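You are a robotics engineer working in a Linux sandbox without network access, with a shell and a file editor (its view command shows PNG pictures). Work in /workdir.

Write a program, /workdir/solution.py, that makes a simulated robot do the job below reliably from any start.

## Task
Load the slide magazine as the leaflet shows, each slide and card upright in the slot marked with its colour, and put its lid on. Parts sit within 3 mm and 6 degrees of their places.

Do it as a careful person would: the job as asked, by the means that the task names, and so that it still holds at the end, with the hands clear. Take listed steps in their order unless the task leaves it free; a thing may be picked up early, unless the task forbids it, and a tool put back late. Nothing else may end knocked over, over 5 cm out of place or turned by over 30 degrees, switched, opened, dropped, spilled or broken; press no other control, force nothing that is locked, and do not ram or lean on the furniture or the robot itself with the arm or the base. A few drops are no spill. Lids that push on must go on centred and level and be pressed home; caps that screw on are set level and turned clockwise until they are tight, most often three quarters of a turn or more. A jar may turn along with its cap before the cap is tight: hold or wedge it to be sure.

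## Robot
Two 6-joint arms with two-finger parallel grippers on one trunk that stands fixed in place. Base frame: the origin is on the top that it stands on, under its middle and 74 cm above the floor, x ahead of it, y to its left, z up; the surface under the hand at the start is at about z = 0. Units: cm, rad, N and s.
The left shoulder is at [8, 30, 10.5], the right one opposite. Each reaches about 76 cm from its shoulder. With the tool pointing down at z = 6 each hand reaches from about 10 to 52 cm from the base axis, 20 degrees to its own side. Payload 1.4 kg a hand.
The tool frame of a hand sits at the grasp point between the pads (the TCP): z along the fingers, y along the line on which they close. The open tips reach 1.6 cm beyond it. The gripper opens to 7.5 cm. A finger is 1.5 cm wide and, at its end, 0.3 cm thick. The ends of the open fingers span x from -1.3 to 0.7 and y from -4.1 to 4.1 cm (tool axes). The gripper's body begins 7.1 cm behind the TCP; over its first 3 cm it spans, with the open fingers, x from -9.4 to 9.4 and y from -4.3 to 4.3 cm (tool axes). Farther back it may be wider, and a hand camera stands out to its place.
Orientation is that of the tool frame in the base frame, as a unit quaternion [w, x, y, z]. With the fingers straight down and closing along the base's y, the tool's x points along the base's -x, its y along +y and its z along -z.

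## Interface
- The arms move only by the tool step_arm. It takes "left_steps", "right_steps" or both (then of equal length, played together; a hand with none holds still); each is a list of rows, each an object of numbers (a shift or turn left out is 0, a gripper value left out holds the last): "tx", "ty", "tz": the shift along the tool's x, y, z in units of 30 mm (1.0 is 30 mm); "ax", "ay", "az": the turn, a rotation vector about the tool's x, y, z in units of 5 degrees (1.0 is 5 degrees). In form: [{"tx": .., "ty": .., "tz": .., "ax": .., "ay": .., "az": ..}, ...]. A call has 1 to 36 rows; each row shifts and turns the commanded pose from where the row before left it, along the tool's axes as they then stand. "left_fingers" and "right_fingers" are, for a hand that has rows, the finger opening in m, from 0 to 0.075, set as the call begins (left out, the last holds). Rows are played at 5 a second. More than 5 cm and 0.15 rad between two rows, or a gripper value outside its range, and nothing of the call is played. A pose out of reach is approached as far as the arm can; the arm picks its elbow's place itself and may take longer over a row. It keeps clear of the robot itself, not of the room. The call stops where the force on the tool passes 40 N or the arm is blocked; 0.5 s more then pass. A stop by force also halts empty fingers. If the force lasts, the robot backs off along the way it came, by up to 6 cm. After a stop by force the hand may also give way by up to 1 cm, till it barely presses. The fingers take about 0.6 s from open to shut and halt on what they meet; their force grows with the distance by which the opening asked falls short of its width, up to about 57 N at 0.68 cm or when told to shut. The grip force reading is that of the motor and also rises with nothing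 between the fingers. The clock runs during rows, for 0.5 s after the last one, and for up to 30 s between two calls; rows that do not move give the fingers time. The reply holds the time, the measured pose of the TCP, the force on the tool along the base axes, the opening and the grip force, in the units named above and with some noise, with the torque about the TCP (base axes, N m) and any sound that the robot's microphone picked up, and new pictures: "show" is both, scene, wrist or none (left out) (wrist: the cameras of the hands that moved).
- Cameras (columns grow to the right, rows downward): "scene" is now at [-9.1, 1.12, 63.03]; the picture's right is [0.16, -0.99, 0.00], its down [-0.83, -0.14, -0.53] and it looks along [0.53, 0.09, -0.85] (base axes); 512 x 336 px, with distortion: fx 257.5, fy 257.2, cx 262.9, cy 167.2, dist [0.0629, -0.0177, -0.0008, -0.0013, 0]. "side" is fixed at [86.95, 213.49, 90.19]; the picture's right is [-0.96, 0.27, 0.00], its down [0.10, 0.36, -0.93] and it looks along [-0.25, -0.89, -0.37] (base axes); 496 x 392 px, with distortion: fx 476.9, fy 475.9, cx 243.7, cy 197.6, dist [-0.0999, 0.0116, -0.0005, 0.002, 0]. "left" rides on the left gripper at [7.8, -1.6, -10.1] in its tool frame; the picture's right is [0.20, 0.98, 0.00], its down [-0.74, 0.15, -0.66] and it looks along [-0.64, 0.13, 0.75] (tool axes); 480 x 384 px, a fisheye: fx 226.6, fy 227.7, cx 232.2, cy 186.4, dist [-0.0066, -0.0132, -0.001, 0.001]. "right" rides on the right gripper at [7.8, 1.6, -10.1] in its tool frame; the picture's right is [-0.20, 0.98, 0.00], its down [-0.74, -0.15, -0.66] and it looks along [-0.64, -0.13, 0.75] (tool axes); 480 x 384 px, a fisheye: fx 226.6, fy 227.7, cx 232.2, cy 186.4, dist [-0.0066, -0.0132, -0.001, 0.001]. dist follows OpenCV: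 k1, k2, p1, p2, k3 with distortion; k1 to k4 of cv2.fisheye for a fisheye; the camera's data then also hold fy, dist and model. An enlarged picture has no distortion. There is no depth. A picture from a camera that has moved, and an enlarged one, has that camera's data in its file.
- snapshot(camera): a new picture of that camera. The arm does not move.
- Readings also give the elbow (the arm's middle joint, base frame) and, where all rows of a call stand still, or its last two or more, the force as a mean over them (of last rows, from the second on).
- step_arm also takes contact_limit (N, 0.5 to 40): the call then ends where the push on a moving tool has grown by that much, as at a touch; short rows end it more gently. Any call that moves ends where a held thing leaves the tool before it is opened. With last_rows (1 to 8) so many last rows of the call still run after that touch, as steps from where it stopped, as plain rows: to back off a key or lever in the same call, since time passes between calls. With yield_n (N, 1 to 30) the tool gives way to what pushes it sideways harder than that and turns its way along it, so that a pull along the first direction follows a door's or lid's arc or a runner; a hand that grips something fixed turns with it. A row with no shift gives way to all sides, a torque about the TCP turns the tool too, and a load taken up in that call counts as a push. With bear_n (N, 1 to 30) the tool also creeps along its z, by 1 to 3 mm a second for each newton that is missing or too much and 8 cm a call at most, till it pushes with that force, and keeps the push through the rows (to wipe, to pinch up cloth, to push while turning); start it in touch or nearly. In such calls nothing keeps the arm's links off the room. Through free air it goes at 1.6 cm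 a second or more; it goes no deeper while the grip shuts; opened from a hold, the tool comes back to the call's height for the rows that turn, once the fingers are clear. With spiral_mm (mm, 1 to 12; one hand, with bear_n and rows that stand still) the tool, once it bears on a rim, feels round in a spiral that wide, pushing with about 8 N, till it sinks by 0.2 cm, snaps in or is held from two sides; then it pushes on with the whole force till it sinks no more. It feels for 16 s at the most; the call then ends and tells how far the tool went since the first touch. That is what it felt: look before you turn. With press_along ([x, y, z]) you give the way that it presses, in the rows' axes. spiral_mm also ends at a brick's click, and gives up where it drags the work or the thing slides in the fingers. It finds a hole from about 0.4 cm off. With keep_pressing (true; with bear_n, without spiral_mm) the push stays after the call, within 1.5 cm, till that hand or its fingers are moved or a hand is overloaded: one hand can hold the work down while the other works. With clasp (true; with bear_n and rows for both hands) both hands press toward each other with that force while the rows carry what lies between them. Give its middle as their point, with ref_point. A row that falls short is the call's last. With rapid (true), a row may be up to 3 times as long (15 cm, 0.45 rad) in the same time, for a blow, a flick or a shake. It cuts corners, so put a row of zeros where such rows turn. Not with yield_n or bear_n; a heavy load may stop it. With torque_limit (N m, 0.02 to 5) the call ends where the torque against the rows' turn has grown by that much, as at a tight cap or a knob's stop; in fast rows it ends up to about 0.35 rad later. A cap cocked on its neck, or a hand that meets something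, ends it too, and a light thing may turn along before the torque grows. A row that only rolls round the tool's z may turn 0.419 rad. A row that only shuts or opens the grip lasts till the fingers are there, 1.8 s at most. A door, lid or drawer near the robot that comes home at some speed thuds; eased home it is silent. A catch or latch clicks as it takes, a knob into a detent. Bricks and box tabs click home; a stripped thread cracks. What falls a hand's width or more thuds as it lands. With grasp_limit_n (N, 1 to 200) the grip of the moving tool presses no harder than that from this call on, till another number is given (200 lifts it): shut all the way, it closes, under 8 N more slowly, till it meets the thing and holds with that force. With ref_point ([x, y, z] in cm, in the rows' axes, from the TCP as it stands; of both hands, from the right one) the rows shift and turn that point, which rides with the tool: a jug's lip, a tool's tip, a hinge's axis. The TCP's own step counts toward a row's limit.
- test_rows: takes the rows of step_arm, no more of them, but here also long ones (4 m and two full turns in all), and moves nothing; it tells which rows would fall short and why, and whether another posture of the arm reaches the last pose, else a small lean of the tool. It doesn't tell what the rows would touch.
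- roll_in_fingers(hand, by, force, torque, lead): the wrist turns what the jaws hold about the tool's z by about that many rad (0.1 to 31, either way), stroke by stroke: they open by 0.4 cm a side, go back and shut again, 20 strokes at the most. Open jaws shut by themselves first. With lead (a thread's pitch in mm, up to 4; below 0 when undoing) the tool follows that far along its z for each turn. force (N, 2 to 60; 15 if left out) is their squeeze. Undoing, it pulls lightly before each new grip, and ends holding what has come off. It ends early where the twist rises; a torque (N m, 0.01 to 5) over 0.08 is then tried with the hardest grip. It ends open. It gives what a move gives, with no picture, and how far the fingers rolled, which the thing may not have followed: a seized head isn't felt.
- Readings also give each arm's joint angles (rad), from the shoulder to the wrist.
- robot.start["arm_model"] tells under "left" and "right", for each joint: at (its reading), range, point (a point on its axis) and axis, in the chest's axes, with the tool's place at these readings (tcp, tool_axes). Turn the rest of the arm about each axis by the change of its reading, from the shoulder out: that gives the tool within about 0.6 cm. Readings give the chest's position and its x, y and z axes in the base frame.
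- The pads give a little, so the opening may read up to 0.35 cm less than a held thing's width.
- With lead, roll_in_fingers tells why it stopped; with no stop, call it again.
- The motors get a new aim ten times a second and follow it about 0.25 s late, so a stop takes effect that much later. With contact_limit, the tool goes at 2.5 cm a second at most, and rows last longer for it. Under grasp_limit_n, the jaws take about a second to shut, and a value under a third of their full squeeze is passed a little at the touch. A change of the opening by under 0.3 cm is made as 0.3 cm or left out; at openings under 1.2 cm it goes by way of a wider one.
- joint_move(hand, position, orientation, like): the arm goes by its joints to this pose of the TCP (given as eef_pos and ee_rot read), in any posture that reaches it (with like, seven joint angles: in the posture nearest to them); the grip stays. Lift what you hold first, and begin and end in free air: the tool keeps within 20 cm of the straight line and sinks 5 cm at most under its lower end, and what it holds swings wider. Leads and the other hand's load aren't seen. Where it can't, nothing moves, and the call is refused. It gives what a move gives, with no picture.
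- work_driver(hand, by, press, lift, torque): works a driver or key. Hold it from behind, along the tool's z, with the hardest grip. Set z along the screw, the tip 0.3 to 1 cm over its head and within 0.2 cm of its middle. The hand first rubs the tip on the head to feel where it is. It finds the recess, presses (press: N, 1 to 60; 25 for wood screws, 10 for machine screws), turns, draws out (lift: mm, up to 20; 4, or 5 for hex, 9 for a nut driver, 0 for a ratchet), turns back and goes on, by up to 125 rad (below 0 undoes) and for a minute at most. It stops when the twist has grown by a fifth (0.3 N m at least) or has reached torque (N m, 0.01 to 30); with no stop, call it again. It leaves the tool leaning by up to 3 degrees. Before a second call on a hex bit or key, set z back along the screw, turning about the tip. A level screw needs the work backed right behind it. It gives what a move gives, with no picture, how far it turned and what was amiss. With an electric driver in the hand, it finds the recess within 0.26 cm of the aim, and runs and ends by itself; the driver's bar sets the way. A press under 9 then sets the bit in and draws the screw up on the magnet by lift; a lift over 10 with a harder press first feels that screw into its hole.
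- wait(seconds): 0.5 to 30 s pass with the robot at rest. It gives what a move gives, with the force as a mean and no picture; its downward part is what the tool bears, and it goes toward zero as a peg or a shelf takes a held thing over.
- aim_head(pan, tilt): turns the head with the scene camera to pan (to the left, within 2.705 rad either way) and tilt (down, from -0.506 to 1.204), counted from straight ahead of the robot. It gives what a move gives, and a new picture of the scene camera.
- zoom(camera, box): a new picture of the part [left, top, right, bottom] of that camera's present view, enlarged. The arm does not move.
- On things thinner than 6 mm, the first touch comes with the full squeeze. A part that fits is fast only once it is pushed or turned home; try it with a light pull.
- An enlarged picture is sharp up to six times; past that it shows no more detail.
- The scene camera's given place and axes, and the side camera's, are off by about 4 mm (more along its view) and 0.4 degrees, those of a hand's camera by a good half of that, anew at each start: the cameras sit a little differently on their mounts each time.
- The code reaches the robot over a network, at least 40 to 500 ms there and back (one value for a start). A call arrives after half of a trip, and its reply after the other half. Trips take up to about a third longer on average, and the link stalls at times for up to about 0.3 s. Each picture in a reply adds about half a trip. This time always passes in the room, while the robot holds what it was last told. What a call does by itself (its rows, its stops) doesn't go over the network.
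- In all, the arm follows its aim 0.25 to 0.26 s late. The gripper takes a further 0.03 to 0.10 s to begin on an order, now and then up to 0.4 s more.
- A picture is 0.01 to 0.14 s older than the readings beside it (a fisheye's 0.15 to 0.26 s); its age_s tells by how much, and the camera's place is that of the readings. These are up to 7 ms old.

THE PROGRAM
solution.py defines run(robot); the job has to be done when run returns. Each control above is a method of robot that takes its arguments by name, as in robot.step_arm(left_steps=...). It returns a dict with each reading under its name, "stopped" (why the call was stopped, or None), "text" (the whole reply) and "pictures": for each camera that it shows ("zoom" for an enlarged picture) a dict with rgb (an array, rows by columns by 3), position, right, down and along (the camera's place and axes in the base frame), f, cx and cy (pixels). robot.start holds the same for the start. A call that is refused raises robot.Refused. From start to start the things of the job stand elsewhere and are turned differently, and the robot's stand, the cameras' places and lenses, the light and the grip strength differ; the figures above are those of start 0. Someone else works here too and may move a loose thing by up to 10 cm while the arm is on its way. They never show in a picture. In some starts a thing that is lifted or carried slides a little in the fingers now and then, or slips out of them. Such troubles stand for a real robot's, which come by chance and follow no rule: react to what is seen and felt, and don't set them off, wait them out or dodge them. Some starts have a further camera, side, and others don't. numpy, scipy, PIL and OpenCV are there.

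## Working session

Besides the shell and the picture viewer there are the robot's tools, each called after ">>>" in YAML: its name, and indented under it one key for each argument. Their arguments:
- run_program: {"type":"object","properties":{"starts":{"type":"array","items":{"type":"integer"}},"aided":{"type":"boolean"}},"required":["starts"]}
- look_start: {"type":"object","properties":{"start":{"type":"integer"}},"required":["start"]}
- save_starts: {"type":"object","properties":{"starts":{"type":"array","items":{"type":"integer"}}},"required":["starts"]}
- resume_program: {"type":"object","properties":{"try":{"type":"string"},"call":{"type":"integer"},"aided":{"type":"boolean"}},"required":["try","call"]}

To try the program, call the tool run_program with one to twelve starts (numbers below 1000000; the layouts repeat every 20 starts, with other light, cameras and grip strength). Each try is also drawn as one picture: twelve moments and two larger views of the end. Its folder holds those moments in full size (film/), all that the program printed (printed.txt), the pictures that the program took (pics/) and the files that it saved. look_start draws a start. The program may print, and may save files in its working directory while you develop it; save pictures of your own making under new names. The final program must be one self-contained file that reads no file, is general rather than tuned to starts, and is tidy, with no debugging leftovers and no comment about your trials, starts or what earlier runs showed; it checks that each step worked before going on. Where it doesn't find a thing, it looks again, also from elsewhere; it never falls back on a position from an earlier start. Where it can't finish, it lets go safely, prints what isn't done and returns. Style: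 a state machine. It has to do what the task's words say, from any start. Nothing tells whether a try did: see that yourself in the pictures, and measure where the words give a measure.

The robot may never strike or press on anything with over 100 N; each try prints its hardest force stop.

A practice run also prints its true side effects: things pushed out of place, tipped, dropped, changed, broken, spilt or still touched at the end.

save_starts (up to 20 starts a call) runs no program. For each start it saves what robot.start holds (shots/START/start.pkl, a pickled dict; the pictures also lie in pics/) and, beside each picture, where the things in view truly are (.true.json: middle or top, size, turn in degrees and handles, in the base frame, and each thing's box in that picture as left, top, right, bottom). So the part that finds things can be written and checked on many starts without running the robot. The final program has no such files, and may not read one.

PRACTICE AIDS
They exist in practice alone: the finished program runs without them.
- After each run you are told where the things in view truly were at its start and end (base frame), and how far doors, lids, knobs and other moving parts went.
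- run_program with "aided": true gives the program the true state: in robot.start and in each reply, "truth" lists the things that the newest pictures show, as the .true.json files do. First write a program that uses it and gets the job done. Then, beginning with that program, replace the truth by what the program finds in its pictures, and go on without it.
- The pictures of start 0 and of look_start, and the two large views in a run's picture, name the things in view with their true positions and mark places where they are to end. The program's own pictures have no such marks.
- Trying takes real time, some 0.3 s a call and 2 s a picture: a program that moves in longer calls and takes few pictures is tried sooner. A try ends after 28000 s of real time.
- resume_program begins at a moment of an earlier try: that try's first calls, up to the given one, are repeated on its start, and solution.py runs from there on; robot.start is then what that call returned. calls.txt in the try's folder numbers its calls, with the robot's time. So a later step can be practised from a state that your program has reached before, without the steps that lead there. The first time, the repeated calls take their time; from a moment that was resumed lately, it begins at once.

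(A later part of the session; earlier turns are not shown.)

```bash
cd /workdir/dev; cat ed.py; cat fv.py; cat pl.py; cat lib.py
```

```text
def sub(p,*pairs):
    s=open(p).read()
    for a,b in pairs:
        assert s.count(a)==1,(p,a,s.count(a));s=s.replace(a,b)
    open(p,'w').write(s)
def cut(p,a,b,new):
    s=open(p).read();i=s.index(a);j=s.index(b,i) if b else len(s);open(p,'w').write(s[:i]+new+s[j:])
"""fv.py run[:start] cols scale fit numbers -> v/a.png"""
from lib import *
def rdir(a):
    r,_,s=a.partition(':');return sorted(glob.glob(f'/workdir/runs/{int(r):03d}_start{s or "*"}'))[0]
def pic(d,n):
    calls=[int(l.split()[0]) for l in open(d+'/calls.txt') if l.split()[-1] in('zoom','snapshot','aim_head')]
    fs=sorted((f for f in glob.glob(f'{d}/pics/*.png') if '/000_' not in f),key=lambda f:int(os.path.basename(f).split('_')[0]))
    f=fs[calls.index(n)-len(calls)]
    c=json.load(open(f[:-3]+'json'));c['rgb']=cv2.imread(f)[...,::-1].copy();return Picture(c)
def shape_of(n): return {'magazine':magazine_shape,'rack':rack_shape,'lid':lid_shape}.get(n,lambda:slide_shape(n))()
def fit(d,k):
    z=dict(np.load(f'{d}/fits/{k:04d}.npz'));z['name']=str(z['name']);z['pic']=pic(d,int(z['n']))
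    hide=[Box(h[:16].reshape(4,4),h[16:]) for h in z['hide']];shape=shape_of(z['name']);kids=list(zip(z.get('kids',[]),z.get('kidT',[])))
    if z['name']=='rack' and 'kids' not in z:
        from reach import SEAT
        rk='A' if (z['eye']@z['T'])[0,3]>40 else 'B';keep=[]
        for b in hide:
            L=inv(z['T'])@b.T
            if abs(b.half[1]-.13)<.01 and abs(abs(L[1,3])-3.3)<.5 and abs(L[0,3])<14:
                if b.half[0]>2: kids+=[(n.rstrip('AB'),shift(x,3.3 if u else -3.3,4.5 if u else 3.3)) for n,(r,x,u) in SEAT.items() if r==rk and abs(x-L[0,3])<1 and u==(L[1,3]>0)]
            else: keep.append(b)
        hide=keep
    if kids: shape=loaded(shape,[(str(n),T) for n,T in kids])
    z['F']=Fitter(z['pic'],shape,z['T'],hide);return z
if __name__=='__main__':
    d=rdir(sys.argv[1]);ims=[];s=float(sys.argv[3])
    for a in sys.argv[4:]:
        z=fit(d,int(a.rstrip('r')));im=cv2.resize(z['pic'].rgb[...,::-1],None,fx=s,fy=s,interpolation=cv2.INTER_CUBIC if s>1 else cv2.INTER_AREA)
        if os.environ.get('REFIT'): m=z['F'].find(z['S']);z['fit'],z['score']=m.T,m.score
        if a[-1]!='r': draw(z['F'],z['T'],s,im,(0,0,255));draw(z['F'],z['fit'],s,im)
        ims.append(cv2.putText(im,f"{a} {z['name']} {z['score']:.2f}",(3,16),0,.5,(255,0,255),2))
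    mont(ims,int(sys.argv[2]),'/workdir/v/a.png')
"""plans for all layouts from the truth"""
from lib import *
import reach
from mock0 import Mock
def build(s):
    racks,sl,mag,lid=reach.layout(s);c=Cell(Mock(s));S=np.eye(6)*1e-6
    for a in c.arms: a.read=PARKED.copy();a.tuned=True
    add=lambda cls,n,sh,T,h=None:(c.things.append(cls(c.belief,n,sh,T,S,h)),c.things[-1])[1]
    c.magazine=add(Thing,'magazine',magazine_shape(),mag);c.lid=add(Lid,'lid',lid_shape(),lid)
    for T in racks.values(): add(Thing,'rack',rack_shape(),T)
    c.slides=[Slide(c.belief,k,sl[m],S) for k,m in enumerate(reach.RORDER)];c.things+=c.slides
    for k,p in enumerate(c.slides): p.seat=slot(k)
    c.on_table=lambda *a:True
    return c
def describe(p):
    if p.cost==np.inf: return f'!!!!{p.part.name}'
    z=p.grip.T[:3,2];x=p.grip.T[:3,0];t=np.degrees(np.arcsin(-x[2]))
    return f"{p.part.name[:3]}:{p.arm.hand[0]}{t:.0f}{'E' if p.grip.width>2 else ''}"+(f'({p.cost:.1f})' if p.cost>2.5 else '')+(f'@{vec(p.seat)[[0,1,5]]}>'+describe(p.then) if p.then else '')
if __name__=='__main__':
  for s in [int(a) for a in sys.argv[1:]] or range(19):
    c=build(s);out=[]
    for part in c.slides+[c.lid]:
        p=best_plan(c,part);out.append(describe(p));part.put(part.seat,np.eye(6)*1e-6,c.magazine)
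    print(s,' '.join(out))
import os,glob,json,pickle,sys
D0=os.path.dirname(os.path.abspath(__file__)) if '__file__' in globals() else '/workdir/dev'
for _f in sorted(glob.glob('/workdir/dev/p[0-9]*.py')): exec(compile(open(_f).read(),_f,'exec'))
from mont import mont
from truth import truth,start
def rundir(run): return glob.glob(f'/workdir/runs/{run:03d}_*')[0]
def load(run,n):
    f=glob.glob(f'{rundir(run)}/pics/{n:03d}_*.png')[0]
    c=json.load(open(f[:-3]+'json'));c['rgb']=cv2.imread(f)[...,::-1].copy();return Picture(c)
def draw(F,T,s=2,im=None,col=(0,255,0)):
    if im is None: im=cv2.resize(F.picture.rgb[...,::-1],None,fx=s,fy=s,interpolation=cv2.INTER_CUBIC)
    e,span,n=F.pieces(T);uv=F.picture.pixels(apply(T,e[:,:3]))
    for a,b in zip(uv-span*.7,uv+span*.7):
        cv2.line(im,tuple(np.round(((a+.5)*s-.5)*16).astype(int).tolist()),tuple(np.round(((b+.5)*s-.5)*16).astype(int).tolist()),col,1,cv2.LINE_AA,4)
    return im
MARKS='brown grey pink green purple orange card black teal red white blue yellow card'.split()
def vec(T): return np.round(np.r_[T[:3,3],np.degrees(turn_of(T[:3,:3]))],2)
np.set_printoptions(suppress=True,linewidth=170)
```

>>> run_program:
  starts: [8,2]
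  aided: true

```text
start 8: the program ran to its end; ended at 645 s after 406 calls; force stops 0; side effects: none; picture: runs/020_start8/film.png
truly, at the start (base frame, cm): slide magazine middle [41.4, 16.8, 1.9], turned -136.0 degrees; index card middle [12.2, -6.4, 3.8], turned -126.0 degrees; yellow slide middle [21.7, 6.5, 3.3], turned -126.0 degrees; blue slide middle [17.0, 0.1, 3.3], turned -126.0 degrees; white slide middle [24.7, -0.6, 4.5], turned -126.0 degrees; red slide middle [62.1, 46.2, 4.5], turned -116.0 degrees; teal slide middle [29.4, 5.8, 4.5], turned -126.0 degrees; black slide middle [26.5, 13.0, 3.3], turned -126.0 degrees; index card middle [54.4, 45.4, 3.8], turned -116.0 degrees; orange slide middle [57.9, 52.6, 3.3], turned -116.0 degrees; purple slide middle [19.9, -7.1, 4.5], turned -126.0 degrees; green slide middle [51.0, 38.2, 3.3], turned -116.0 degrees; pink slide middle [55.2, 31.7, 4.5], turned -116.0 degrees; grey slide middle [58.6, 39.0, 4.5], turned -116.0 degrees; brown slide middle [47.5, 31.0, 3.3], turned -116.0 degrees; magazine lid middle [36.8, -15.4, 3.6], turned -155.0 degrees
truly, at the end (base frame, cm): slide magazine middle [41.4, 16.8, 1.9], turned -136.0 degrees; index card middle [42.2, 16.0, 4.6], turned 44.0 degrees; yellow slide middle [38.8, 19.4, 4.1], turned 44.0 degrees; blue slide middle [39.4, 18.9, 4.1], turned 44.0 degrees; white slide middle [39.9, 18.3, 4.1], turned 44.0 degrees; red slide middle [40.6, 17.8, 4.1], turned -136.0 degrees; teal slide middle [41.1, 17.1, 4.1], turned 44.0 degrees; black slide middle [41.6, 16.5, 4.1], turned -136.0 degrees; index card middle [38.4, 20.0, 4.6], turned -136.0 degrees; orange slide middle [42.7, 15.4, 4.1], turned -136.0 degrees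; purple slide middle [43.3, 14.8, 4.1], turned 44.0 degrees; green slide middle [43.9, 14.3, 4.1], turned -136.0 degrees; pink slide middle [44.4, 13.7, 4.1], turned -136.0 degrees; grey slide middle [44.9, 13.1, 4.1], turned -136.0 degrees; brown slide middle [45.5, 12.5, 4.1], turned -136.0 degrees; magazine lid middle [41.9, 16.3, 6.2], turned -137.0 degrees
The magazine is loaded and its lid is on.

start 2: the program ran to its end; ended at 274 s after 181 calls; force stops 0; side effects: pw slide brown is still touched; picture: runs/020_start2/film.png
truly, at the start (base frame, cm): slide magazine middle [23.0, 29.5, 1.9], turned -85.0 degrees; index card middle [9.4, -3.5, 3.8], turned -116.0 degrees; yellow slide middle [16.3, 11.0, 3.3], turned -116.0 degrees; blue slide middle [12.9, 3.8, 3.3], turned -116.0 degrees; white slide middle [20.5, 4.5, 4.5], turned -116.0 degrees; red slide middle [26.4, 59.6, 4.5], turned -118.0 degrees; teal slide middle [24.0, 11.7, 4.5], turned -116.0 degrees; black slide middle [19.8, 18.2, 3.3], turned -116.0 degrees; index card middle [18.7, 59.2, 3.8], turned -118.0 degrees; orange slide middle [22.4, 66.3, 3.3], turned -118.0 degrees; purple slide middle [17.1, -2.7, 4.5], turned -116.0 degrees; green slide middle [15.0, 52.1, 3.3], turned -118.0 degrees; pink slide middle [18.9, 45.5, 4.5], turned -118.0 degrees; grey slide middle [22.7, 52.6, 4.5], turned -118.0 degrees; brown slide middle [11.2, 45.0, 3.3], turned -118.0 degrees; magazine lid middle [38.9, 4.7, 3.6], turned -130.0 degrees
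truly, at the end (base frame, cm): slide magazine middle [23.0, 29.5, 1.9], turned -85.0 degrees; index card middle [9.4, -3.5, 3.8], turned -116.0 degrees; yellow slide middle [16.3, 11.0, 3.3], turned -116.0 degrees; blue slide middle [12.9, 3.8, 3.3], turned -116.0 degrees; white slide middle [20.5, 4.5, 4.5], turned -116.0 degrees; red slide middle [26.4, 59.6, 4.5], turned -118.0 degrees; teal slide middle [24.0, 11.7, 4.5], turned -116.0 degrees; black slide middle [19.8, 18.2, 3.3], turned -116.0 degrees; index card middle [18.6, 59.2, 3.8], turned -118.0 degrees; orange slide middle [22.4, 66.3, 3.3], turned -118.0 degrees; purple slide middle [17.1, -2.7, 4.5], turned -116.0 degrees; green slide middle [14.9, 52.2, 3.3], turned -118.0 degrees; pink slide middle [18.8, 45.5, 4.5], turned -118.0 degrees; grey slide middle [22.6, 52.6, 4.5], turned -118.0 degrees; brown slide middle [35.7, 29.8, 45.2], turned -6.0 degrees; magazine lid middle [38.9, 4.7, 3.6], turned -130.0 degrees
Trouble: the brown slide doesn't go in
Trouble: the brown slide can't be brought to its place
Trouble: the brown slide can't be brought to its place
Trouble: the brown slide can't be brought to its place
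Trouble: the brown slide can't be brought to its place
Trouble: the brown slide can't be brought to its place
Trouble: the brown slide can't be brought to its place
Trouble: the brown slide can't be brought to its place
Trouble: the brown slide can't be brought to its place
Trouble: the brown slide can't be brought to its place
Trouble: the brown slide can't be brought to its place
Trouble: the brown slide can't be brought to its place
Trouble: the brown slide can't be brought to its place
Trouble: the brown slide can't be brought to its place
Trouble: the brown slide can't be brought to its place
Trouble: the brown slide can't be brought to its place
Trouble: the brown slide can't be brought to its place
Trouble: the brown slide can't be brought to its place
Trouble: the brown slide can't be brought to its place
Trouble: the brown slide can't be brought to its place
Trouble: the brown slide can't be brought to its place
Trouble: the brown slide can't be brought to its place
Trouble: the brown slide can't be brought to its place
Not in place: brown slide, grey slide, pink slide, green slide, purple slide, orange slide, card, black slide, teal slide, red slide, white slide, blue slide, yellow slide, card, lid
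```

```bash
cd /workdir/runs; head -c 9000 020_start2/log.txt; echo ...; grep -c INSERT 020_start8/log.txt
```

```text
[4 4s] SURVEY 
[5 5s]     route 0.0s len 0.99/0.99 floor [ 1.6 11.1] 1.6 things 9.4
[7 10s]     route 0.0s len 1.04/1.04 floor [ 3.3 11.1] 3.3 things 9.0
[19 32s] CHOOSE 
[19 32s] TUNE left brown op=7.49
[19 32s]     route 0.0s len 1.65/1.65 floor [11.   5.2] 5.2 things 10.5
[21 40s]   #1   magazine s=0.74 c=0.96 n=223 d=[ 0.54 -0.51  0.37 -2.91 -1.44  1.27] sd=[1.65 2.18 0.74] x2=3
[21 40s]   #2 W magazine s=0.74 c=0.96 n=223 d=[ 0.54 -0.51  0.37 -2.91 -1.43  1.27] sd=[2.04 2.49 0.74] x2=2
[21 40s]     route 0.0s len 0.28/0.28 floor [4.9 3.7] 3.7 things 8.0
[23 42s]   #3   magazine s=0.78 c=0.93 n=202 d=[ 0.06  0.11  0.06  0.14 -0.04 -0.04] sd=[0.18 0.13 0.13] x2=1
[23 42s] CHOOSE left brown op=2.41
[23 42s] APPROACH left brown op=2.41 grip=[ -0.36   0.     3.07 179.32   0.    15.69] cost=2.61 q=[-1.18 -0.08  2.18  1.21  1.59 -0.09]
[23 42s]     route 0.0s len 1.85/1.79 floor [3.6 0.2] 0.2 things 1.1
[25 48s]   #4   rack     s=0.55 c=0.84 n=150 d=[-1.17  0.33  0.06 -0.79  0.25  0.44] sd=[1.29 1.42 0.14] x2=3
[25 48s]   #5 W rack     s=0.55 c=0.84 n=150 d=[-1.17  0.33  0.06 -0.8   0.23  0.45] sd=[1.76 1.86 0.14] x2=2
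[25 48s]   #6   brown    s=0.62 c=0.00 n=30 d=[-0.02 -0.01  0.   -0.03 -0.15 -0.11] sd=[0.25 0.08 0.07] x2=0
[26 52s] GRASP left brown op=2.41
[27 52s]   #7   rack     s=0.50 c=0.85 n=92 d=[-0.15 -0.17  0.03  0.18 -0.06 -0.02] sd=[0.11 0.12 0.08] x2=5
[27 52s]   #8 W rack     s=0.49 c=0.85 n=92 d=[-0.16 -0.18  0.    0.17 -0.04  0.  ] sd=[1.21 1.21 0.08] x2=0
[27 52s]   #9   brown    s=0.54 c=0.00 n=22 d=[ 0.04  0.04 -0.01  0.02  0.16  0.04] sd=[0.06 0.06 0.06] x2=1
[30 58s]   #10   brown    s=0.65 c=0.00 n=20 d=[ 0.1  -0.01  0.02  0.17 -0.41 -0.26] sd=[0.11 0.04 0.11] x2=1
[30 58s]   #11 W brown    s=0.67 c=0.00 n=20 d=[ 0.12  0.    0.13  0.21 -0.32 -0.23] sd=[0.51 0.04 0.42] x2=1
[30 58s] CARRY left brown op=0.23 off=[-16.8  -16.33   4.12  -0.46  -0.16 -32.72]
[30 58s]     route 0.7s len 1.94/1.63 floor [-2.3  0.2] -2.3 things 1.6
[32 64s]   #12   brown    s=0.68 c=0.00 n=20 d=[-0.   -0.01  0.01 -0.04 -0.07  0.  ] sd=[0.04 0.03 0.1 ] x2=0
[32 64s]   #13 W brown    s=0.70 c=0.00 n=20 d=[ 0.03 -0.    0.13 -0.04  0.    0.05] sd=[0.5  0.03 0.41] x2=0
[33 64s]   #14   magazine s=0.77 c=0.86 n=198 d=[ 0.02 -0.11  0.07 -0.15 -0.14 -0.07] sd=[0.14 0.15 0.06] x2=2
[33 64s] ALIGN left brown op=0.23 off=[-0.3  -0.44  6.75  0.5   0.49  0.43]
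[35 68s]   #15   brown    s=0.56 c=0.00 n=20 d=[ 0.   -0.01  0.01 -0.01 -0.03  0.01] sd=[0.04 0.03 0.1 ] x2=0
[35 68s]   #16 W brown    s=0.70 c=0.00 n=22 d=[ 0.59 -0.01  0.17  0.01 10.49  0.  ] sd=[0.5  0.03 0.41] x2=8
[36 68s]   #17   magazine s=0.77 c=0.86 n=186 d=[-0.11  0.04 -0.03  0.07 -0.02  0.05] sd=[0.11 0.12 0.05] x2=2
[37 73s]     nudge [-0.12 -0.18  0.2  10.42  1.03 -0.12] -> [-0.04 -0.13 -0.08 -0.03 -0.31 -0.77] [-147   89   -1    4 -166 -173] lag [  9   9  13 -14 -12  17] [ -4  10   8 -11  -8  -9] [-0.4, -1.5, 1.5]
[38 74s]     nudge [-0.04 -0.13 -0.08 -0.03 -0.31 -0.77] -> [-0.01 -0.11 -0.04 -0.28 -0.27 -0.22] [-4  0  1  0 -4  5] lag [ -4  10   8 -11  -8  -9] [-6  5  6 -7 -1 16] [-0.6, -1.6, 0.4]
[39 76s]     nudge [-0.01 -0.11 -0.04 -0.28 -0.27 -0.22] -> [-0.04 -0.1  -0.03 -0.42 -0.25 -0.05] [-3  0  1  1 -2  0] lag [-6  5  6 -7 -1 16] [-8  6  5 -8  1  5] [0.6, -0.4, 0.4]
[40 77s]     nudge [-0.04 -0.1  -0.03 -0.42 -0.25 -0.05] -> [-0.02 -0.08 -0.01 -0.58 -0.21  0.3 ] [-3  0  0  0 -3  3] lag [-8  6  5 -8  1  5] [-9  5  5 -7  4 13] [0.0, -1.6, 1.4]
[40 77s] INSERT left brown op=0.23 off=[ 0.02  0.05  2.33  1.38 -0.11  0.31]
[41 79s]     dip 0.65 [ 0.02  0.11  2.33  1.38 -0.11  0.31] -> [ 0.06  0.06  1.97  0.45 -0.63  0.42] [-2 21 -1 -1 -2  0] lag [-9  5  5 -7  4 13] [-1 20  6 -6  6  5] [-15  12] [-0.2, -1.2, 2.0]
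[42 81s]     dip 0.44 [ 0.06  0.06  1.97  0.45 -0.63  0.42] -> [ 0.17  0.01  1.74 -0.17 -1.03  0.37] [ 2 13  0 -1 -3  0] lag [-1 20  6 -6  6  5] [-3 19  5 -5  9  5] [-15  12] [0.2, -1.3, 2.2]
[43 83s]     nudge [ 0.02 -0.17  0.5  -1.05  0.08  0.37] -> [ 0.07 -0.21  0.33 -1.29  0.31  0.26] [ 5 10 -1 -3  0 -1] lag [-3 19  5 -5  9  5] [ 12  19   6 -21  32   6] [0.0, 1.4, 4.9]
[44 86s]     nudge [ 0.07 -0.21  0.5  -1.29  0.31  0.26] -> [ 0.1  -0.2   0.45 -0.95  0.28 -0.07] [ 5  0 -1 -2  5  0] lag [ 12  19   6 -21  32   6] [ 18  26   7 -28  30   5] [-2.7, 3.3, 7.2]
[45 88s]     nudge [ 0.1  -0.2   0.5  -0.95  0.28 -0.07] -> [ 0.07 -0.15  0.48 -0.88  0.21 -0.36] [-1  1  0  0  2 -6] lag [ 18  26   7 -28  30   5] [  5  26   7 -34  39 -11] [-1.3, 0.1, 6.6]
[46 88s]     creep [-0.07  0.13 -0.05]
[46 88s]   #18   brown    s=0.76 c=0.00 n=14 d=[ 0.03 -0.    0.03  0.01 -0.03  0.  ] sd=[0.04 0.03 0.23] x2=1
[47 88s]   #19   magazine s=0.73 c=0.94 n=190 d=[-0.16 -0.02 -0.06  0.1   0.09  0.05] sd=[0.12 0.15 0.08] x2=2
[47 88s]   #20 W magazine s=0.72 c=0.94 n=190 d=[-0.16 -0.02 -0.06  0.09  0.07  0.06] sd=[1.21 1.21 0.08] x2=0
[48 92s] ALIGN left brown op=0.23 off=[ 0.27  0.01  3.4  -0.72 -1.09 -0.34]
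[50 94s]     creep [-0.09  0.12 -0.02]
[50 94s]   #21   brown    s=0.70 c=0.00 n=21 d=[-0.02 -0.    0.   -0.05  0.05 -0.  ] sd=[0.03 0.03 0.19] x2=0
[50 94s]   #22 W brown    s=0.72 c=0.00 n=22 d=[ 0.32  0.    0.04 -0.04 -1.27 -0.03] sd=[0.5  0.03 0.44] x2=1
[51 94s]   #23   magazine s=0.75 c=0.91 n=191 d=[ 0.08  0.04  0.02  0.04 -0.07  0.14] sd=[0.1  0.11 0.05] x2=1
[52 96s]     nudge [-0.81 -0.2  -0.16 -0.52  1.68 -0.3 ] -> [-0.67 -0.24 -0.14 -0.27  1.53  0.16] [ 5 -5  3 -6 -2 14] lag [  9   8   7 -34   9  15] [ -1 -19   4 -35 -17   9] [1.0, 1.6, 1.0]
[53 98s]     nudge [-0.67 -0.24 -0.14 -0.27  1.53  0.16] -> [-0.67 -0.23 -0.06 -0.15  1.3   0.15] [ 0 -5  1  0  0  0] lag [ -1 -19   4 -35 -17   9] [ -1 -24   3 -38 -22   6] [0.2, 0.8, -0.7]
[54 100s]     nudge [-0.67 -0.23 -0.06 -0.15  1.3   0.15] -> [-0.62 -0.19  0.07 -0.05  0.94  0.24] [-2 -6  0  0 -1 -1] lag [ -1 -24   3 -38 -22   6] [  1 -23   3 -39 -26   6] [1.0, 1.6, 0.6]
[55 101s]     nudge [-0.62 -0.19  0.07 -0.05  0.94  0.24] -> [-0.62 -0.22  0.07 -0.17  0.97  0.32] [ 0  1  0  0 -2  1] lag [  1 -23   3 -39 -26   6] [  1  -8   3 -39 -31   4] [0.5, 1.0, -0.2]
[56 102s]     nudge [-0.62 -0.22  0.07 -0.17  0.97  0.32] -> [-0.63 -0.26  0.09 -0.12  0.96  0.16] [ 2 -1  0  1  1  0] lag [  1  -8   3 -39 -31   4] [ -1  -6   3 -39 -36   4] [-0.9, 1.1, 0.1]
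[56 102s] INSERT left brown op=0.23 off=[ 0.17 -0.51  2.43  0.25  0.45  0.15]
[57 105s]     dip 0.74 [ 0.15 -0.5   2.43  0.25  0.45  0.15] -> [ 0.25 -0.68  1.89 -1.43 -0.35  0.35] [-1 31  0  1 -3  2] lag [ -1  -6   3 -39 -36   4] [ 0 16  3 -8 -2  2] [-15  13] [-1.1, -0.3, 1.9]
[58 108s]     nudge [-0.66 -0.31  0.5  -0.48  1.39  0.35] -> [-0.59 -0.26  0.2  -0.64  1.49 -0.1 ] [ 0 13  0 -8  0 -9] lag [ 0 16  3 -8 -2  2] [  0  14   3 -39  -2  -7] [-0.3, -1.3, 2.2]
[59 110s]     nudge [-0.59 -0.26  0.5  -0.64  1.49 -0.1 ] -> [-0.6  -0.27  0.46 -0.71  1.53 -0.26] [ 0  3 -1  0  0 -3] lag [  0  14   3 -39  -2  -7] [  0  25   4 -44  -2  -8] [-1.8, -0.5, 3.6]
[60 112s]     nudge [-0.6  -0.27  0.5  -0.71  1.53 -0.26] -> [-0.59 -0.28  0.49 -0.78  1.54 -0.22] [-1  1  0  0 -1  0] lag [  0  25   4 -44  -2  -8] [  1  27   4 -44  -1  -4] [-1.9, 0.4, 5.3]
[61 115s]     nudge [-0.59 -0.28  0.5  -0.78  1.54 -0.22] -> [-0.59 -0.27  0.5  -0.91  1.6  -0.36] [-1  4 -3  2 -1 -4] lag [  1  27   4 -44  -1  -4] [  2  24   6 -46   0  -7] [-2.6, -1.0, 6.9]
[62 115s]   #24   brown    s=0.73 c=0.00 n=15 d=[ 0.01  0.   -0.01 -0.01 -0.    0.  ] sd=[0.03 0.03 0.17] x2=0
[63 115s]   #25   magazine s=0.72 c=0.90 n=189 d=[-0.1   0.   -0.01  0.02  0.03  0.09] sd=[0.11 0.11 0.05] x2=1
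[63 115s]   #26 W magazine s=0.72 c=0.90 n=189 d=[-0.1   0.01 -0.01  0.02  0.    0.09] sd=[1.2  1.21 0.05] x2=0
[64 119s] ALIGN left brown op=0.23 off=[ 0.23 -0.55  3.45 -1.96 -0.8  -0.47]
[66 121s]   #27   brown    s=0.62 c=0.00 n=22 d=[ 0.02  0.    0.   -0.01 -0.08  0.  ] sd=[0.03 0.03 0.16] x2=1
[66 121s]   #28 W brown    s=0.65 c=0.00 n=22 d=[ 0.67  0.    0.   -0.02 -2.73 -0.  ] sd=[0.5  0.03 0.43] x2=2
[67 121s]   #29   magazine s=0.76 c=0.89 n=207 d=[ 0.05  0.02 -0.02  0.04 -0.07 -0.06] sd=[0.1  0.11 0.04] x2=1
[68 124s]     nudge [-0.53 -0.14  0.24 -0.89  1.3   0.23] -> [-0.42 -0.25  0.29 -0.85  1.09  0.1 ] [ 6 -2 -1 -2 -2  3] lag [ 13   7  20 -44   2  13] [ 14  19   8 -38   4   2] [-2.6, 2.0, 6.2]
[69 125s]     nudge [-0.42 -0.25  0.29 -0.85  1.09  0.1 ] -> [-0.44 -0.25  0.29 -0.82  0.99 -0.25] [ 0  1 -1  0  0 -6] lag [ 14  19   8 -38   4   2] [  4  27   8 -38   3 -12] [-1.6, 0.3, 4.7]
[70 127s]     nudge [-0.44 -0.25  0.29 -0.82  0.99 -0.25] -> [-0.44 -0.23  0.29 -1.1   0.85 -0.65] [ -3   5  -2   1  -4 -12] lag [  4  27   8 -38   3 -12] [  7  31   9 -39   7  -4] [-2.3, 0.9, 8.0]
[71 128s]     nudge [-0.44 -0.23  0.29 -1.1   0.85 -0.65] -> [-0.41 -0.26  0.31 -1.39  1.04 -0.57] [-1  6 -4  3 -3  0] lag [  7  31   9 -39   7  -4] [  5  33  11 -40   9  -4] [-2.1, 0.9, 9.4]
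[72 130s]     nudge [-0.41 -0.26  0.31 -1.39  1.04 -0.57] -> [-0.37 -0.34  0.32 -1.39  1.25 -0.19] [ 4 -1  0  0  3 11] lag [  5  33  11 -40   9  -4] [ 14   7   7 -38  25  ...
17
```

View /workdir/runs/020_start8/film.png

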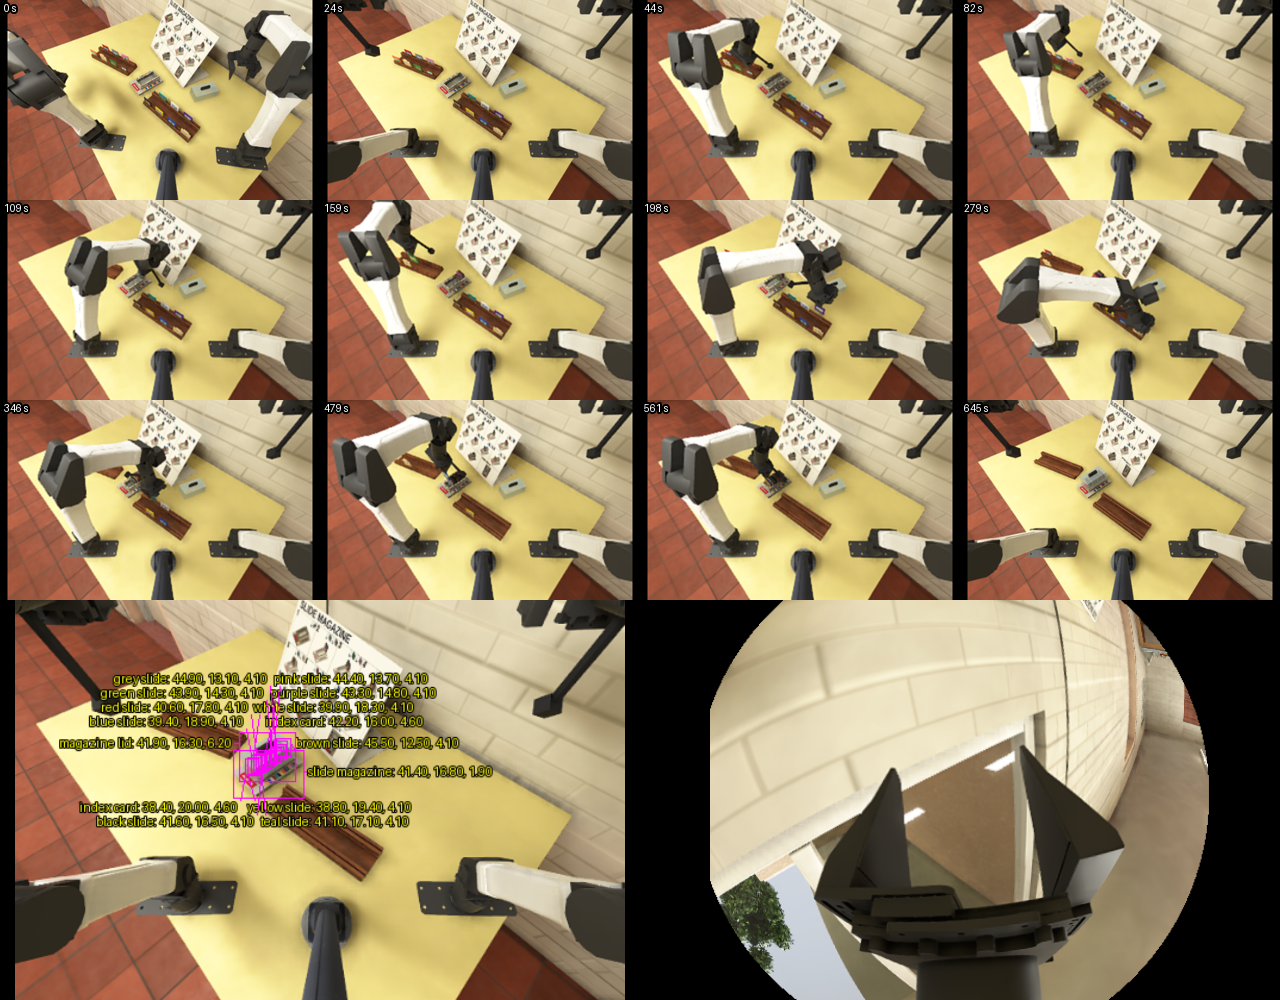

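```bash
cd /workdir/runs; grep -v nudge 020_start2/log.txt | sed -n 60,100p | cut -c1-200; echo; grep -E "APPROACH|INSERT|RELEASE|INSPECT|PRESS" 020_start8/log.txt | cut -c1-170
```

```text
[78 137s]   #33   brown    s=0.65 c=0.00 n=21 d=[ 0.05  0.    0.   -0.04 -0.08  0.01] sd=[0.03 0.03 0.15] x2=3
[78 137s]   #34 W brown    s=0.71 c=0.00 n=21 d=[ 0.05 -0.    0.02 -0.04 -0.26  0.  ] sd=[0.5  0.03 0.43] x2=0
[79 137s]   #35   magazine s=0.76 c=0.91 n=209 d=[-0.03  0.07 -0.02  0.07 -0.04 -0.02] sd=[0.1  0.1  0.04] x2=1
[84 146s] INSERT left brown op=0.23 off=[ 0.23 -0.45  2.55 -0.06 -0.32  0.22]
[85 149s]     dip 0.86 [ 0.24 -0.45  2.55 -0.06 -0.32  0.22] -> [ 0.38 -0.66  2.   -1.88 -1.24  0.31] [-1 33 -1  3 -3  0] lag [ -2   7  -5 -42  16   3] [ -2  20  -4 -12  10   3] [-15  14] [-0.4, -2.0,
[86 150s]     dip 0.43 [ 0.38 -0.66  2.   -1.88 -1.24  0.31] -> [ 0.47 -0.77  1.72 -2.75 -1.77  0.38] [-1 16  1  0 -3  0] lag [ -2  20  -4 -12  10   3] [-1 18 -4 -9  9  3] [-15  14] [-1.2, -2.0, 1.2]
[90 159s]     creep [-0.07  0.12 -0.03]
[90 159s]   #36   brown    s=0.62 c=0.00 n=15 d=[-0.01  0.   -0.   -0.01  0.01 -0.01] sd=[0.03 0.03 0.14] x2=0
[90 159s]   #37 W brown    s=0.81 c=0.00 n=14 d=[-0.11  0.   -0.04 -0.01  0.51  0.  ] sd=[0.5  0.03 0.43] x2=0
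[91 159s]   #38   magazine s=0.73 c=0.92 n=190 d=[-0.13 -0.04 -0.01 -0.05  0.1  -0.02] sd=[0.1  0.11 0.05] x2=2
[91 159s]   #39 W magazine s=0.73 c=0.92 n=190 d=[-0.13 -0.04 -0.01 -0.05  0.08 -0.02] sd=[1.2  1.21 0.05] x2=0
[91 159s] PRINT Trouble: the brown slide doesn't go in
[91 159s] RECOVER left brown op=0.23 off=[ 0.17 -0.62  1.42 -2.6  -0.9  -0.81]
[92 164s]     route 0.0s len 1.58/1.58 floor [-0.3 11.1] -0.3 things 3.7
[93 169s] SEARCH left brown op=0.23 off=[  0.94   7.26  39.53  79.98  72.18 -69.24]
[94 169s]   #40   magazine s=0.86 c=0.94 n=215 d=[ 0.53 -1.13  0.59 -0.22  0.21 -0.48] sd=[0.76 0.78 0.71] x2=5
[95 169s]   #41   rack     s=0.78 c=0.92 n=388 d=[-0.74  0.62 -0.41  0.07  0.35  0.07] sd=[1.23 1.24 0.16] x2=7
[96 169s]   #42   rack     s=0.63 c=0.78 n=383 d=[ 0.4  -0.15 -0.1   0.19 -0.32 -0.41] sd=[0.28 0.26 0.11] x2=6
[96 169s]   #43 W rack     s=0.63 c=0.78 n=383 d=[ 0.44 -0.15 -0.07  0.16 -0.33 -0.42] sd=[1.23 1.23 0.11] x2=2
[97 169s]   #44   lid      s=0.70 c=0.97 n=138 d=[ 0.71 -0.38  0.05 -0.14  0.   -0.03] sd=[1.24 1.23 0.08] x2=1
[97 169s] CHOOSE left brown op=0.23 off=[  0.5    7.49  39.43  79.4   72.98 -69.31]
[97 169s] PRINT Trouble: the brown slide can't be brought to its place
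[97 169s] RECOVER left brown op=0.23 off=[  0.5    7.49  39.43  79.4   72.98 -69.31]
[97 169s] SEARCH left brown op=0.23 off=[  0.5    7.49  39.43  79.4   72.98 -69.31]
[98 169s]   #45   magazine s=0.85 c=0.94 n=215 d=[ 0.01 -0.01  0.04  0.01  0.12  0.06] sd=[0.04 0.05 0.05] x2=1
[99 169s]   #46   rack     s=0.78 c=0.93 n=387 d=[-0.    0.01 -0.05  0.03  0.04  0.01] sd=[0.04 0.04 0.05] x2=1
[100 169s]   #47   rack     s=0.64 c=0.78 n=383 d=[-0.01  0.   -0.01  0.07 -0.26 -0.12] sd=[0.07 0.04 0.06] x2=2
[100 169s]   #48 W rack     s=0.64 c=0.78 n=385 d=[-0.    0.01 -0.01  0.08 -0.26 -0.13] sd=[1.2  1.2  0.06] x2=2
[101 169s]   #49   lid      s=0.71 c=0.97 n=138 d=[-0.01  0.01  0.02 -0.09  0.02 -0.02] sd=[0.05 0.05 0.05] x2=0
[101 169s] CHOOSE left brown op=0.23 off=[  0.48   7.5   39.43  79.38  73.   -69.33]
[101 169s] PRINT Trouble: the brown slide can't be brought to its place
[101 169s] RECOVER left brown op=0.23 off=[  0.48   7.5   39.43  79.38  73.   -69.33]
[101 169s] SEARCH left brown op=0.23 off=[  0.48   7.5   39.43  79.38  73.   -69.33]
[102 169s]   #50   magazine s=0.85 c=0.93 n=215 d=[ 0.01 -0.01  0.02 -0.    0.11  0.04] sd=[0.03 0.04 0.04] x2=1
[103 169s]   #51   rack     s=0.78 c=0.93 n=388 d=[-0.    0.01 -0.03  0.01  0.02  0.01] sd=[0.03 0.03 0.04] x2=1
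[104 169s]   #52   rack     s=0.64 c=0.78 n=384 d=[-0.01  0.   -0.01  0.06 -0.27 -0.07] sd=[0.06 0.03 0.05] x2=2
[104 169s]   #53 W rack     s=0.64 c=0.78 n=384 d=[-0.    0.   -0.01  0.07 -0.27 -0.08] sd=[1.2  1.2  0.05] x2=2
[105 169s]   #54   lid      s=0.70 c=0.97 n=138 d=[-0.01  0.    0.01 -0.07  0.02 -0.01] sd=[0.04 0.04 0.04] x2=0
[105 169s]   #55 W lid      s=0.70 c=0.97 n=138 d=[-0.01  0.    0.02 -0.08  0.02 -0.02] sd=[1.2  1.2  0.04] x2=0
[105 169s] CHOOSE left brown op=0.23 off=[  0.47   7.51  39.43  79.39  73.   -69.35]
[105 169s] PRINT Trouble: the brown slide can't be brought to its place

[24 40s] APPROACH left brown op=2.46 grip=[  0.85   0.     3.13 171.67   0.   -54.13] cost=0.70 q=[0.13 0.43 1.57 0.92 2.14 1.19]
[40 67s] INSERT left brown op=0.2 off=[-0.1   0.1   2.77  0.82  0.21 -0.69]
[45 74s] RELEASE left brown op=0.2 off=[ 0.04  0.06  0.86 -1.16 -0.22 -0.78]
[47 78s] INSPECT left brown op=1.01 off=[0. 0. 0. 0. 0. 0.]
[49 78s] APPROACH left grey op=1.01 grip=[  1.17   0.     2.99 163.14   0.   -76.07] cost=1.26 q=[0.02 0.76 1.11 0.81 2.34 0.95]
[63 102s] INSERT left grey op=0.23 off=[-0.05  0.05  2.78  1.29  0.58  0.27]
[67 106s] RELEASE left grey op=0.23 off=[ 0.1  -0.    1.01 -0.77  0.32  0.18]
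[69 111s] INSPECT left grey op=0.86 off=[0. 0. 0. 0. 0. 0.]
[71 111s] APPROACH left pink op=0.86 grip=[  0.97   0.     3.09 169.14   0.   -61.56] cost=1.08 q=[0.12 0.72 1.09 1.06 2.22 1.15]
[85 133s] INSERT left pink op=0.2 off=[0.01 0.14 2.79 1.03 0.21 0.17]
[90 140s] RELEASE left pink op=0.2 off=[ 0.    0.02  0.99 -1.35 -0.13  0.16]
[92 144s] INSPECT left pink op=0.82 off=[0. 0. 0. 0. 0. 0.]
[94 144s] APPROACH left green op=0.82 grip=[  0.73   0.     3.15 173.87   0.   -46.59] cost=0.93 q=[-0.09  0.57  1.34  0.94  2.01  0.97]
[109 170s] INSERT left green op=0.2 off=[-0.03  0.04  2.76  0.93  0.1   0.06]
[114 175s] RELEASE left green op=0.2 off=[-0.03  0.02  0.82 -1.57 -0.23 -0.23]
[116 180s] INSPECT left green op=0.82 off=[0. 0. 0. 0. 0. 0.]
[118 180s] APPROACH left purple op=0.82 grip=[ -0.73   0.     3.15   0.   150.    -0.  ] cost=0.91 q=[ 1.07  0.33  1.64  0.94  1.1  -1.08]
[136 216s] INSERT left purple op=0.2 off=[ 0.15  0.    2.69 -1.08 -0.17  0.68]
[140 221s] RELEASE left purple op=0.2 off=[ 0.06 -0.02  1.07  0.93  0.26  0.54]
[142 225s] INSPECT left purple op=1.01 off=[0. 0. 0. 0. 0. 0.]
[144 225s] APPROACH left orange op=1.01 grip=[  1.07   0.     3.05 166.3    0.   -68.88] cost=1.20 q=[-0.28  0.81  1.06  0.68  2.13  0.67]
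[159 252s] INSERT left orange op=0.23 off=[-0.11  0.09  2.64  0.72 -0.14 -0.53]
[164 258s] RELEASE left orange op=0.23 off=[-0.03  0.05  0.99 -1.68 -0.18 -0.78]
[166 262s] INSPECT left orange op=0.86 off=[0. 0. 0. 0. 0. 0.]
[168 262s] APPROACH left card op=0.86 grip=[ -0.73   0.     3.15   0.   150.    -0.  ] cost=0.86 q=[ 1.25  0.18  1.89  0.75  1.15 -0.88]
[182 294s] INSERT left card op=0.27 off=[ 0.13 -0.08  2.5  -0.7   0.31 -0.62]
[186 299s] RELEASE left card op=0.27 off=[ 0.05 -0.04  0.87  1.54  0.9  -0.68]
[188 303s] INSPECT left card op=0.94 off=[0. 0. 0. 0. 0. 0.]
[190 303s] APPROACH left black op=0.94 grip=[  -0.     -0.6     3.06 -113.44  113.44   25.15] cost=3.80 q=[ 0.65 -0.25  2.3   0.65  1.57  0.01]
[205 328s] INSERT left black op=4.95 off=[-0.11  0.07  2.6   1.27  0.08  0.2 ]
[209 332s] RELEASE left black op=4.95 off=[ 0.01  0.02  0.85 -0.8  -1.38  0.06]
[211 336s] INSPECT left black op=5.66 off=[0. 0. 0. 0. 0. 0.]
[213 336s] APPROACH left teal op=5.66 grip=[ -0.47   0.     3.15   0.   160.    -0.  ] cost=1.09 q=[ 0.72  0.27  1.69  1.16  1.22 -1.49]
[229 368s] INSERT left teal op=0.23 off=[ 0.13 -0.03  2.44 -1.05  0.1  -0.33]
[234 373s] RELEASE left teal op=0.23 off=[-0.01 -0.02  0.95  0.96 -0.33 -0.53]
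[236 378s] INSPECT left teal op=0.82 off=[0. 0. 0. 0. 0. 0.]
[238 378s] APPROACH left red op=0.82 grip=[  1.26   0.     2.92 159.66   0.   -83.11] cost=1.45 q=[-0.1   0.86  0.99  0.64  2.34  0.76]
[252 401s] INSERT left red op=0.2 off=[-0.02  0.13  2.4   1.23  0.17  0.06]
[257 408s] RELEASE left red op=0.2 off=[-0.03  0.    1.06 -1.12  0.02  0.01]
[259 413s] INSPECT left red op=0.82 off=[0. 0. 0. 0. 0. 0.]
[261 413s] APPROACH left white op=0.82 grip=[ -0.6    0.     3.16   0.   155.    -0.  ] cost=0.77 q=[ 0.9   0.28  1.68  1.07  1.15 -1.29]
[276 444s] INSERT left white op=0.2 off=[ 0.11 -0.02  2.6  -1.54  0.02  0.23]
[281 450s] RELEASE left white op=0.2 off=[ 0.07  0.    0.75  1.2   0.71 -0.24]
[283 454s] INSPECT left white op=0.82 off=[0. 0. 0. 0. 0. 0.]
[285 454s] APPROACH left blue op=0.82 grip=[ -0.6    0.     3.16   0.   155.    -0.  ] cost=0.84 q=[ 1.08  0.09  1.97  0.9   1.17 -1.1 ]
[300 486s] INSERT left blue op=0.23 off=[ 0.07 -0.07  2.58 -0.94  0.55 -0.98]
[310 498s] INSERT left blue op=0.23 off=[ 0.07 -0.12  2.56 -0.8   0.34 -1.08]
[320 511s] INSERT left blue op=0.23 off=[ 0.12 -0.08  2.41 -0.84 -0.06 -0.36]
[324 515s] RELEASE left blue op=0.23 off=[ 0.06 -0.02  1.05  1.18  0.61 -0.64]
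[326 520s] INSPECT left blue op=0.82 off=[0. 0. 0. 0. 0. 0.]
[328 520s] APPROACH left yellow op=0.82 grip=[ -0.6    0.     3.16   0.   155.    -0.  ] cost=0.87 q=[ 0.82  0.03  2.02  1.01  1.14 -1.38]
[343 550s] INSERT left yellow op=0.2 off=[ 0.08 -0.    2.56 -0.87 -0.37  0.44]
[348 557s] RELEASE left yellow op=0.2 off=[ 0.03 -0.04  0.73  1.6   0.67  0.41]
[350 561s] INSPECT left yellow op=0.82 off=[0. 0. 0. 0. 0. 0.]
[352 561s] APPROACH left card op=0.82 grip=[  0.85   0.     3.13 171.67   0.   -54.13] cost=0.91 q=[-0.2   0.7   1.16  0.88  2.04  0.83]
[367 586s] INSERT left card op=0.23 off=[-0.04  0.08  2.61  1.06  0.52  0.14]
[372 591s] RELEASE left card op=0.23 off=[ 0.03  0.02  1.01 -1.43 -0.01  0.05]
[374 596s] INSPECT left card op=0.9 off=[0. 0. 0. 0. 0. 0.]
[376 596s] APPROACH left lid op=0.9 grip=[  0.     0.97   7.54 104.09 104.09 -37.89] cost=0.63 q=[ 0.93  0.6   1.35  0.51  1.43 -0.16]
[391 623s] INSERT left lid op=1.13 off=[ 0.03 -0.02  1.64 -0.82 -0.37  0.04]
[395 627s] PRESS left lid op=1.13 off=[ 0.06  0.01  0.05  0.94  0.82 -0.04]
[401 636s] RELEASE left lid op=1.13 off=[-0.11  0.05 -0.2   1.29  1.13 -0.15]
[403 640s] INSPECT left lid op=1.76 off=[0. 0. 0. 0. 0. 0.]
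```

```bash
cd /workdir/dev; python3 fv.py 20:2 3 0.9 13 15 16 16r 18 22r; ls ../runs/020_start2/film
```

```text
00_0s.png
01_17s.png
02_28s.png
03_56s.png
04_79s.png
05_98s.png
06_119s.png
07_140s.png
08_169s.png
09_210s.png
10_246s.png
11_274s.png
```

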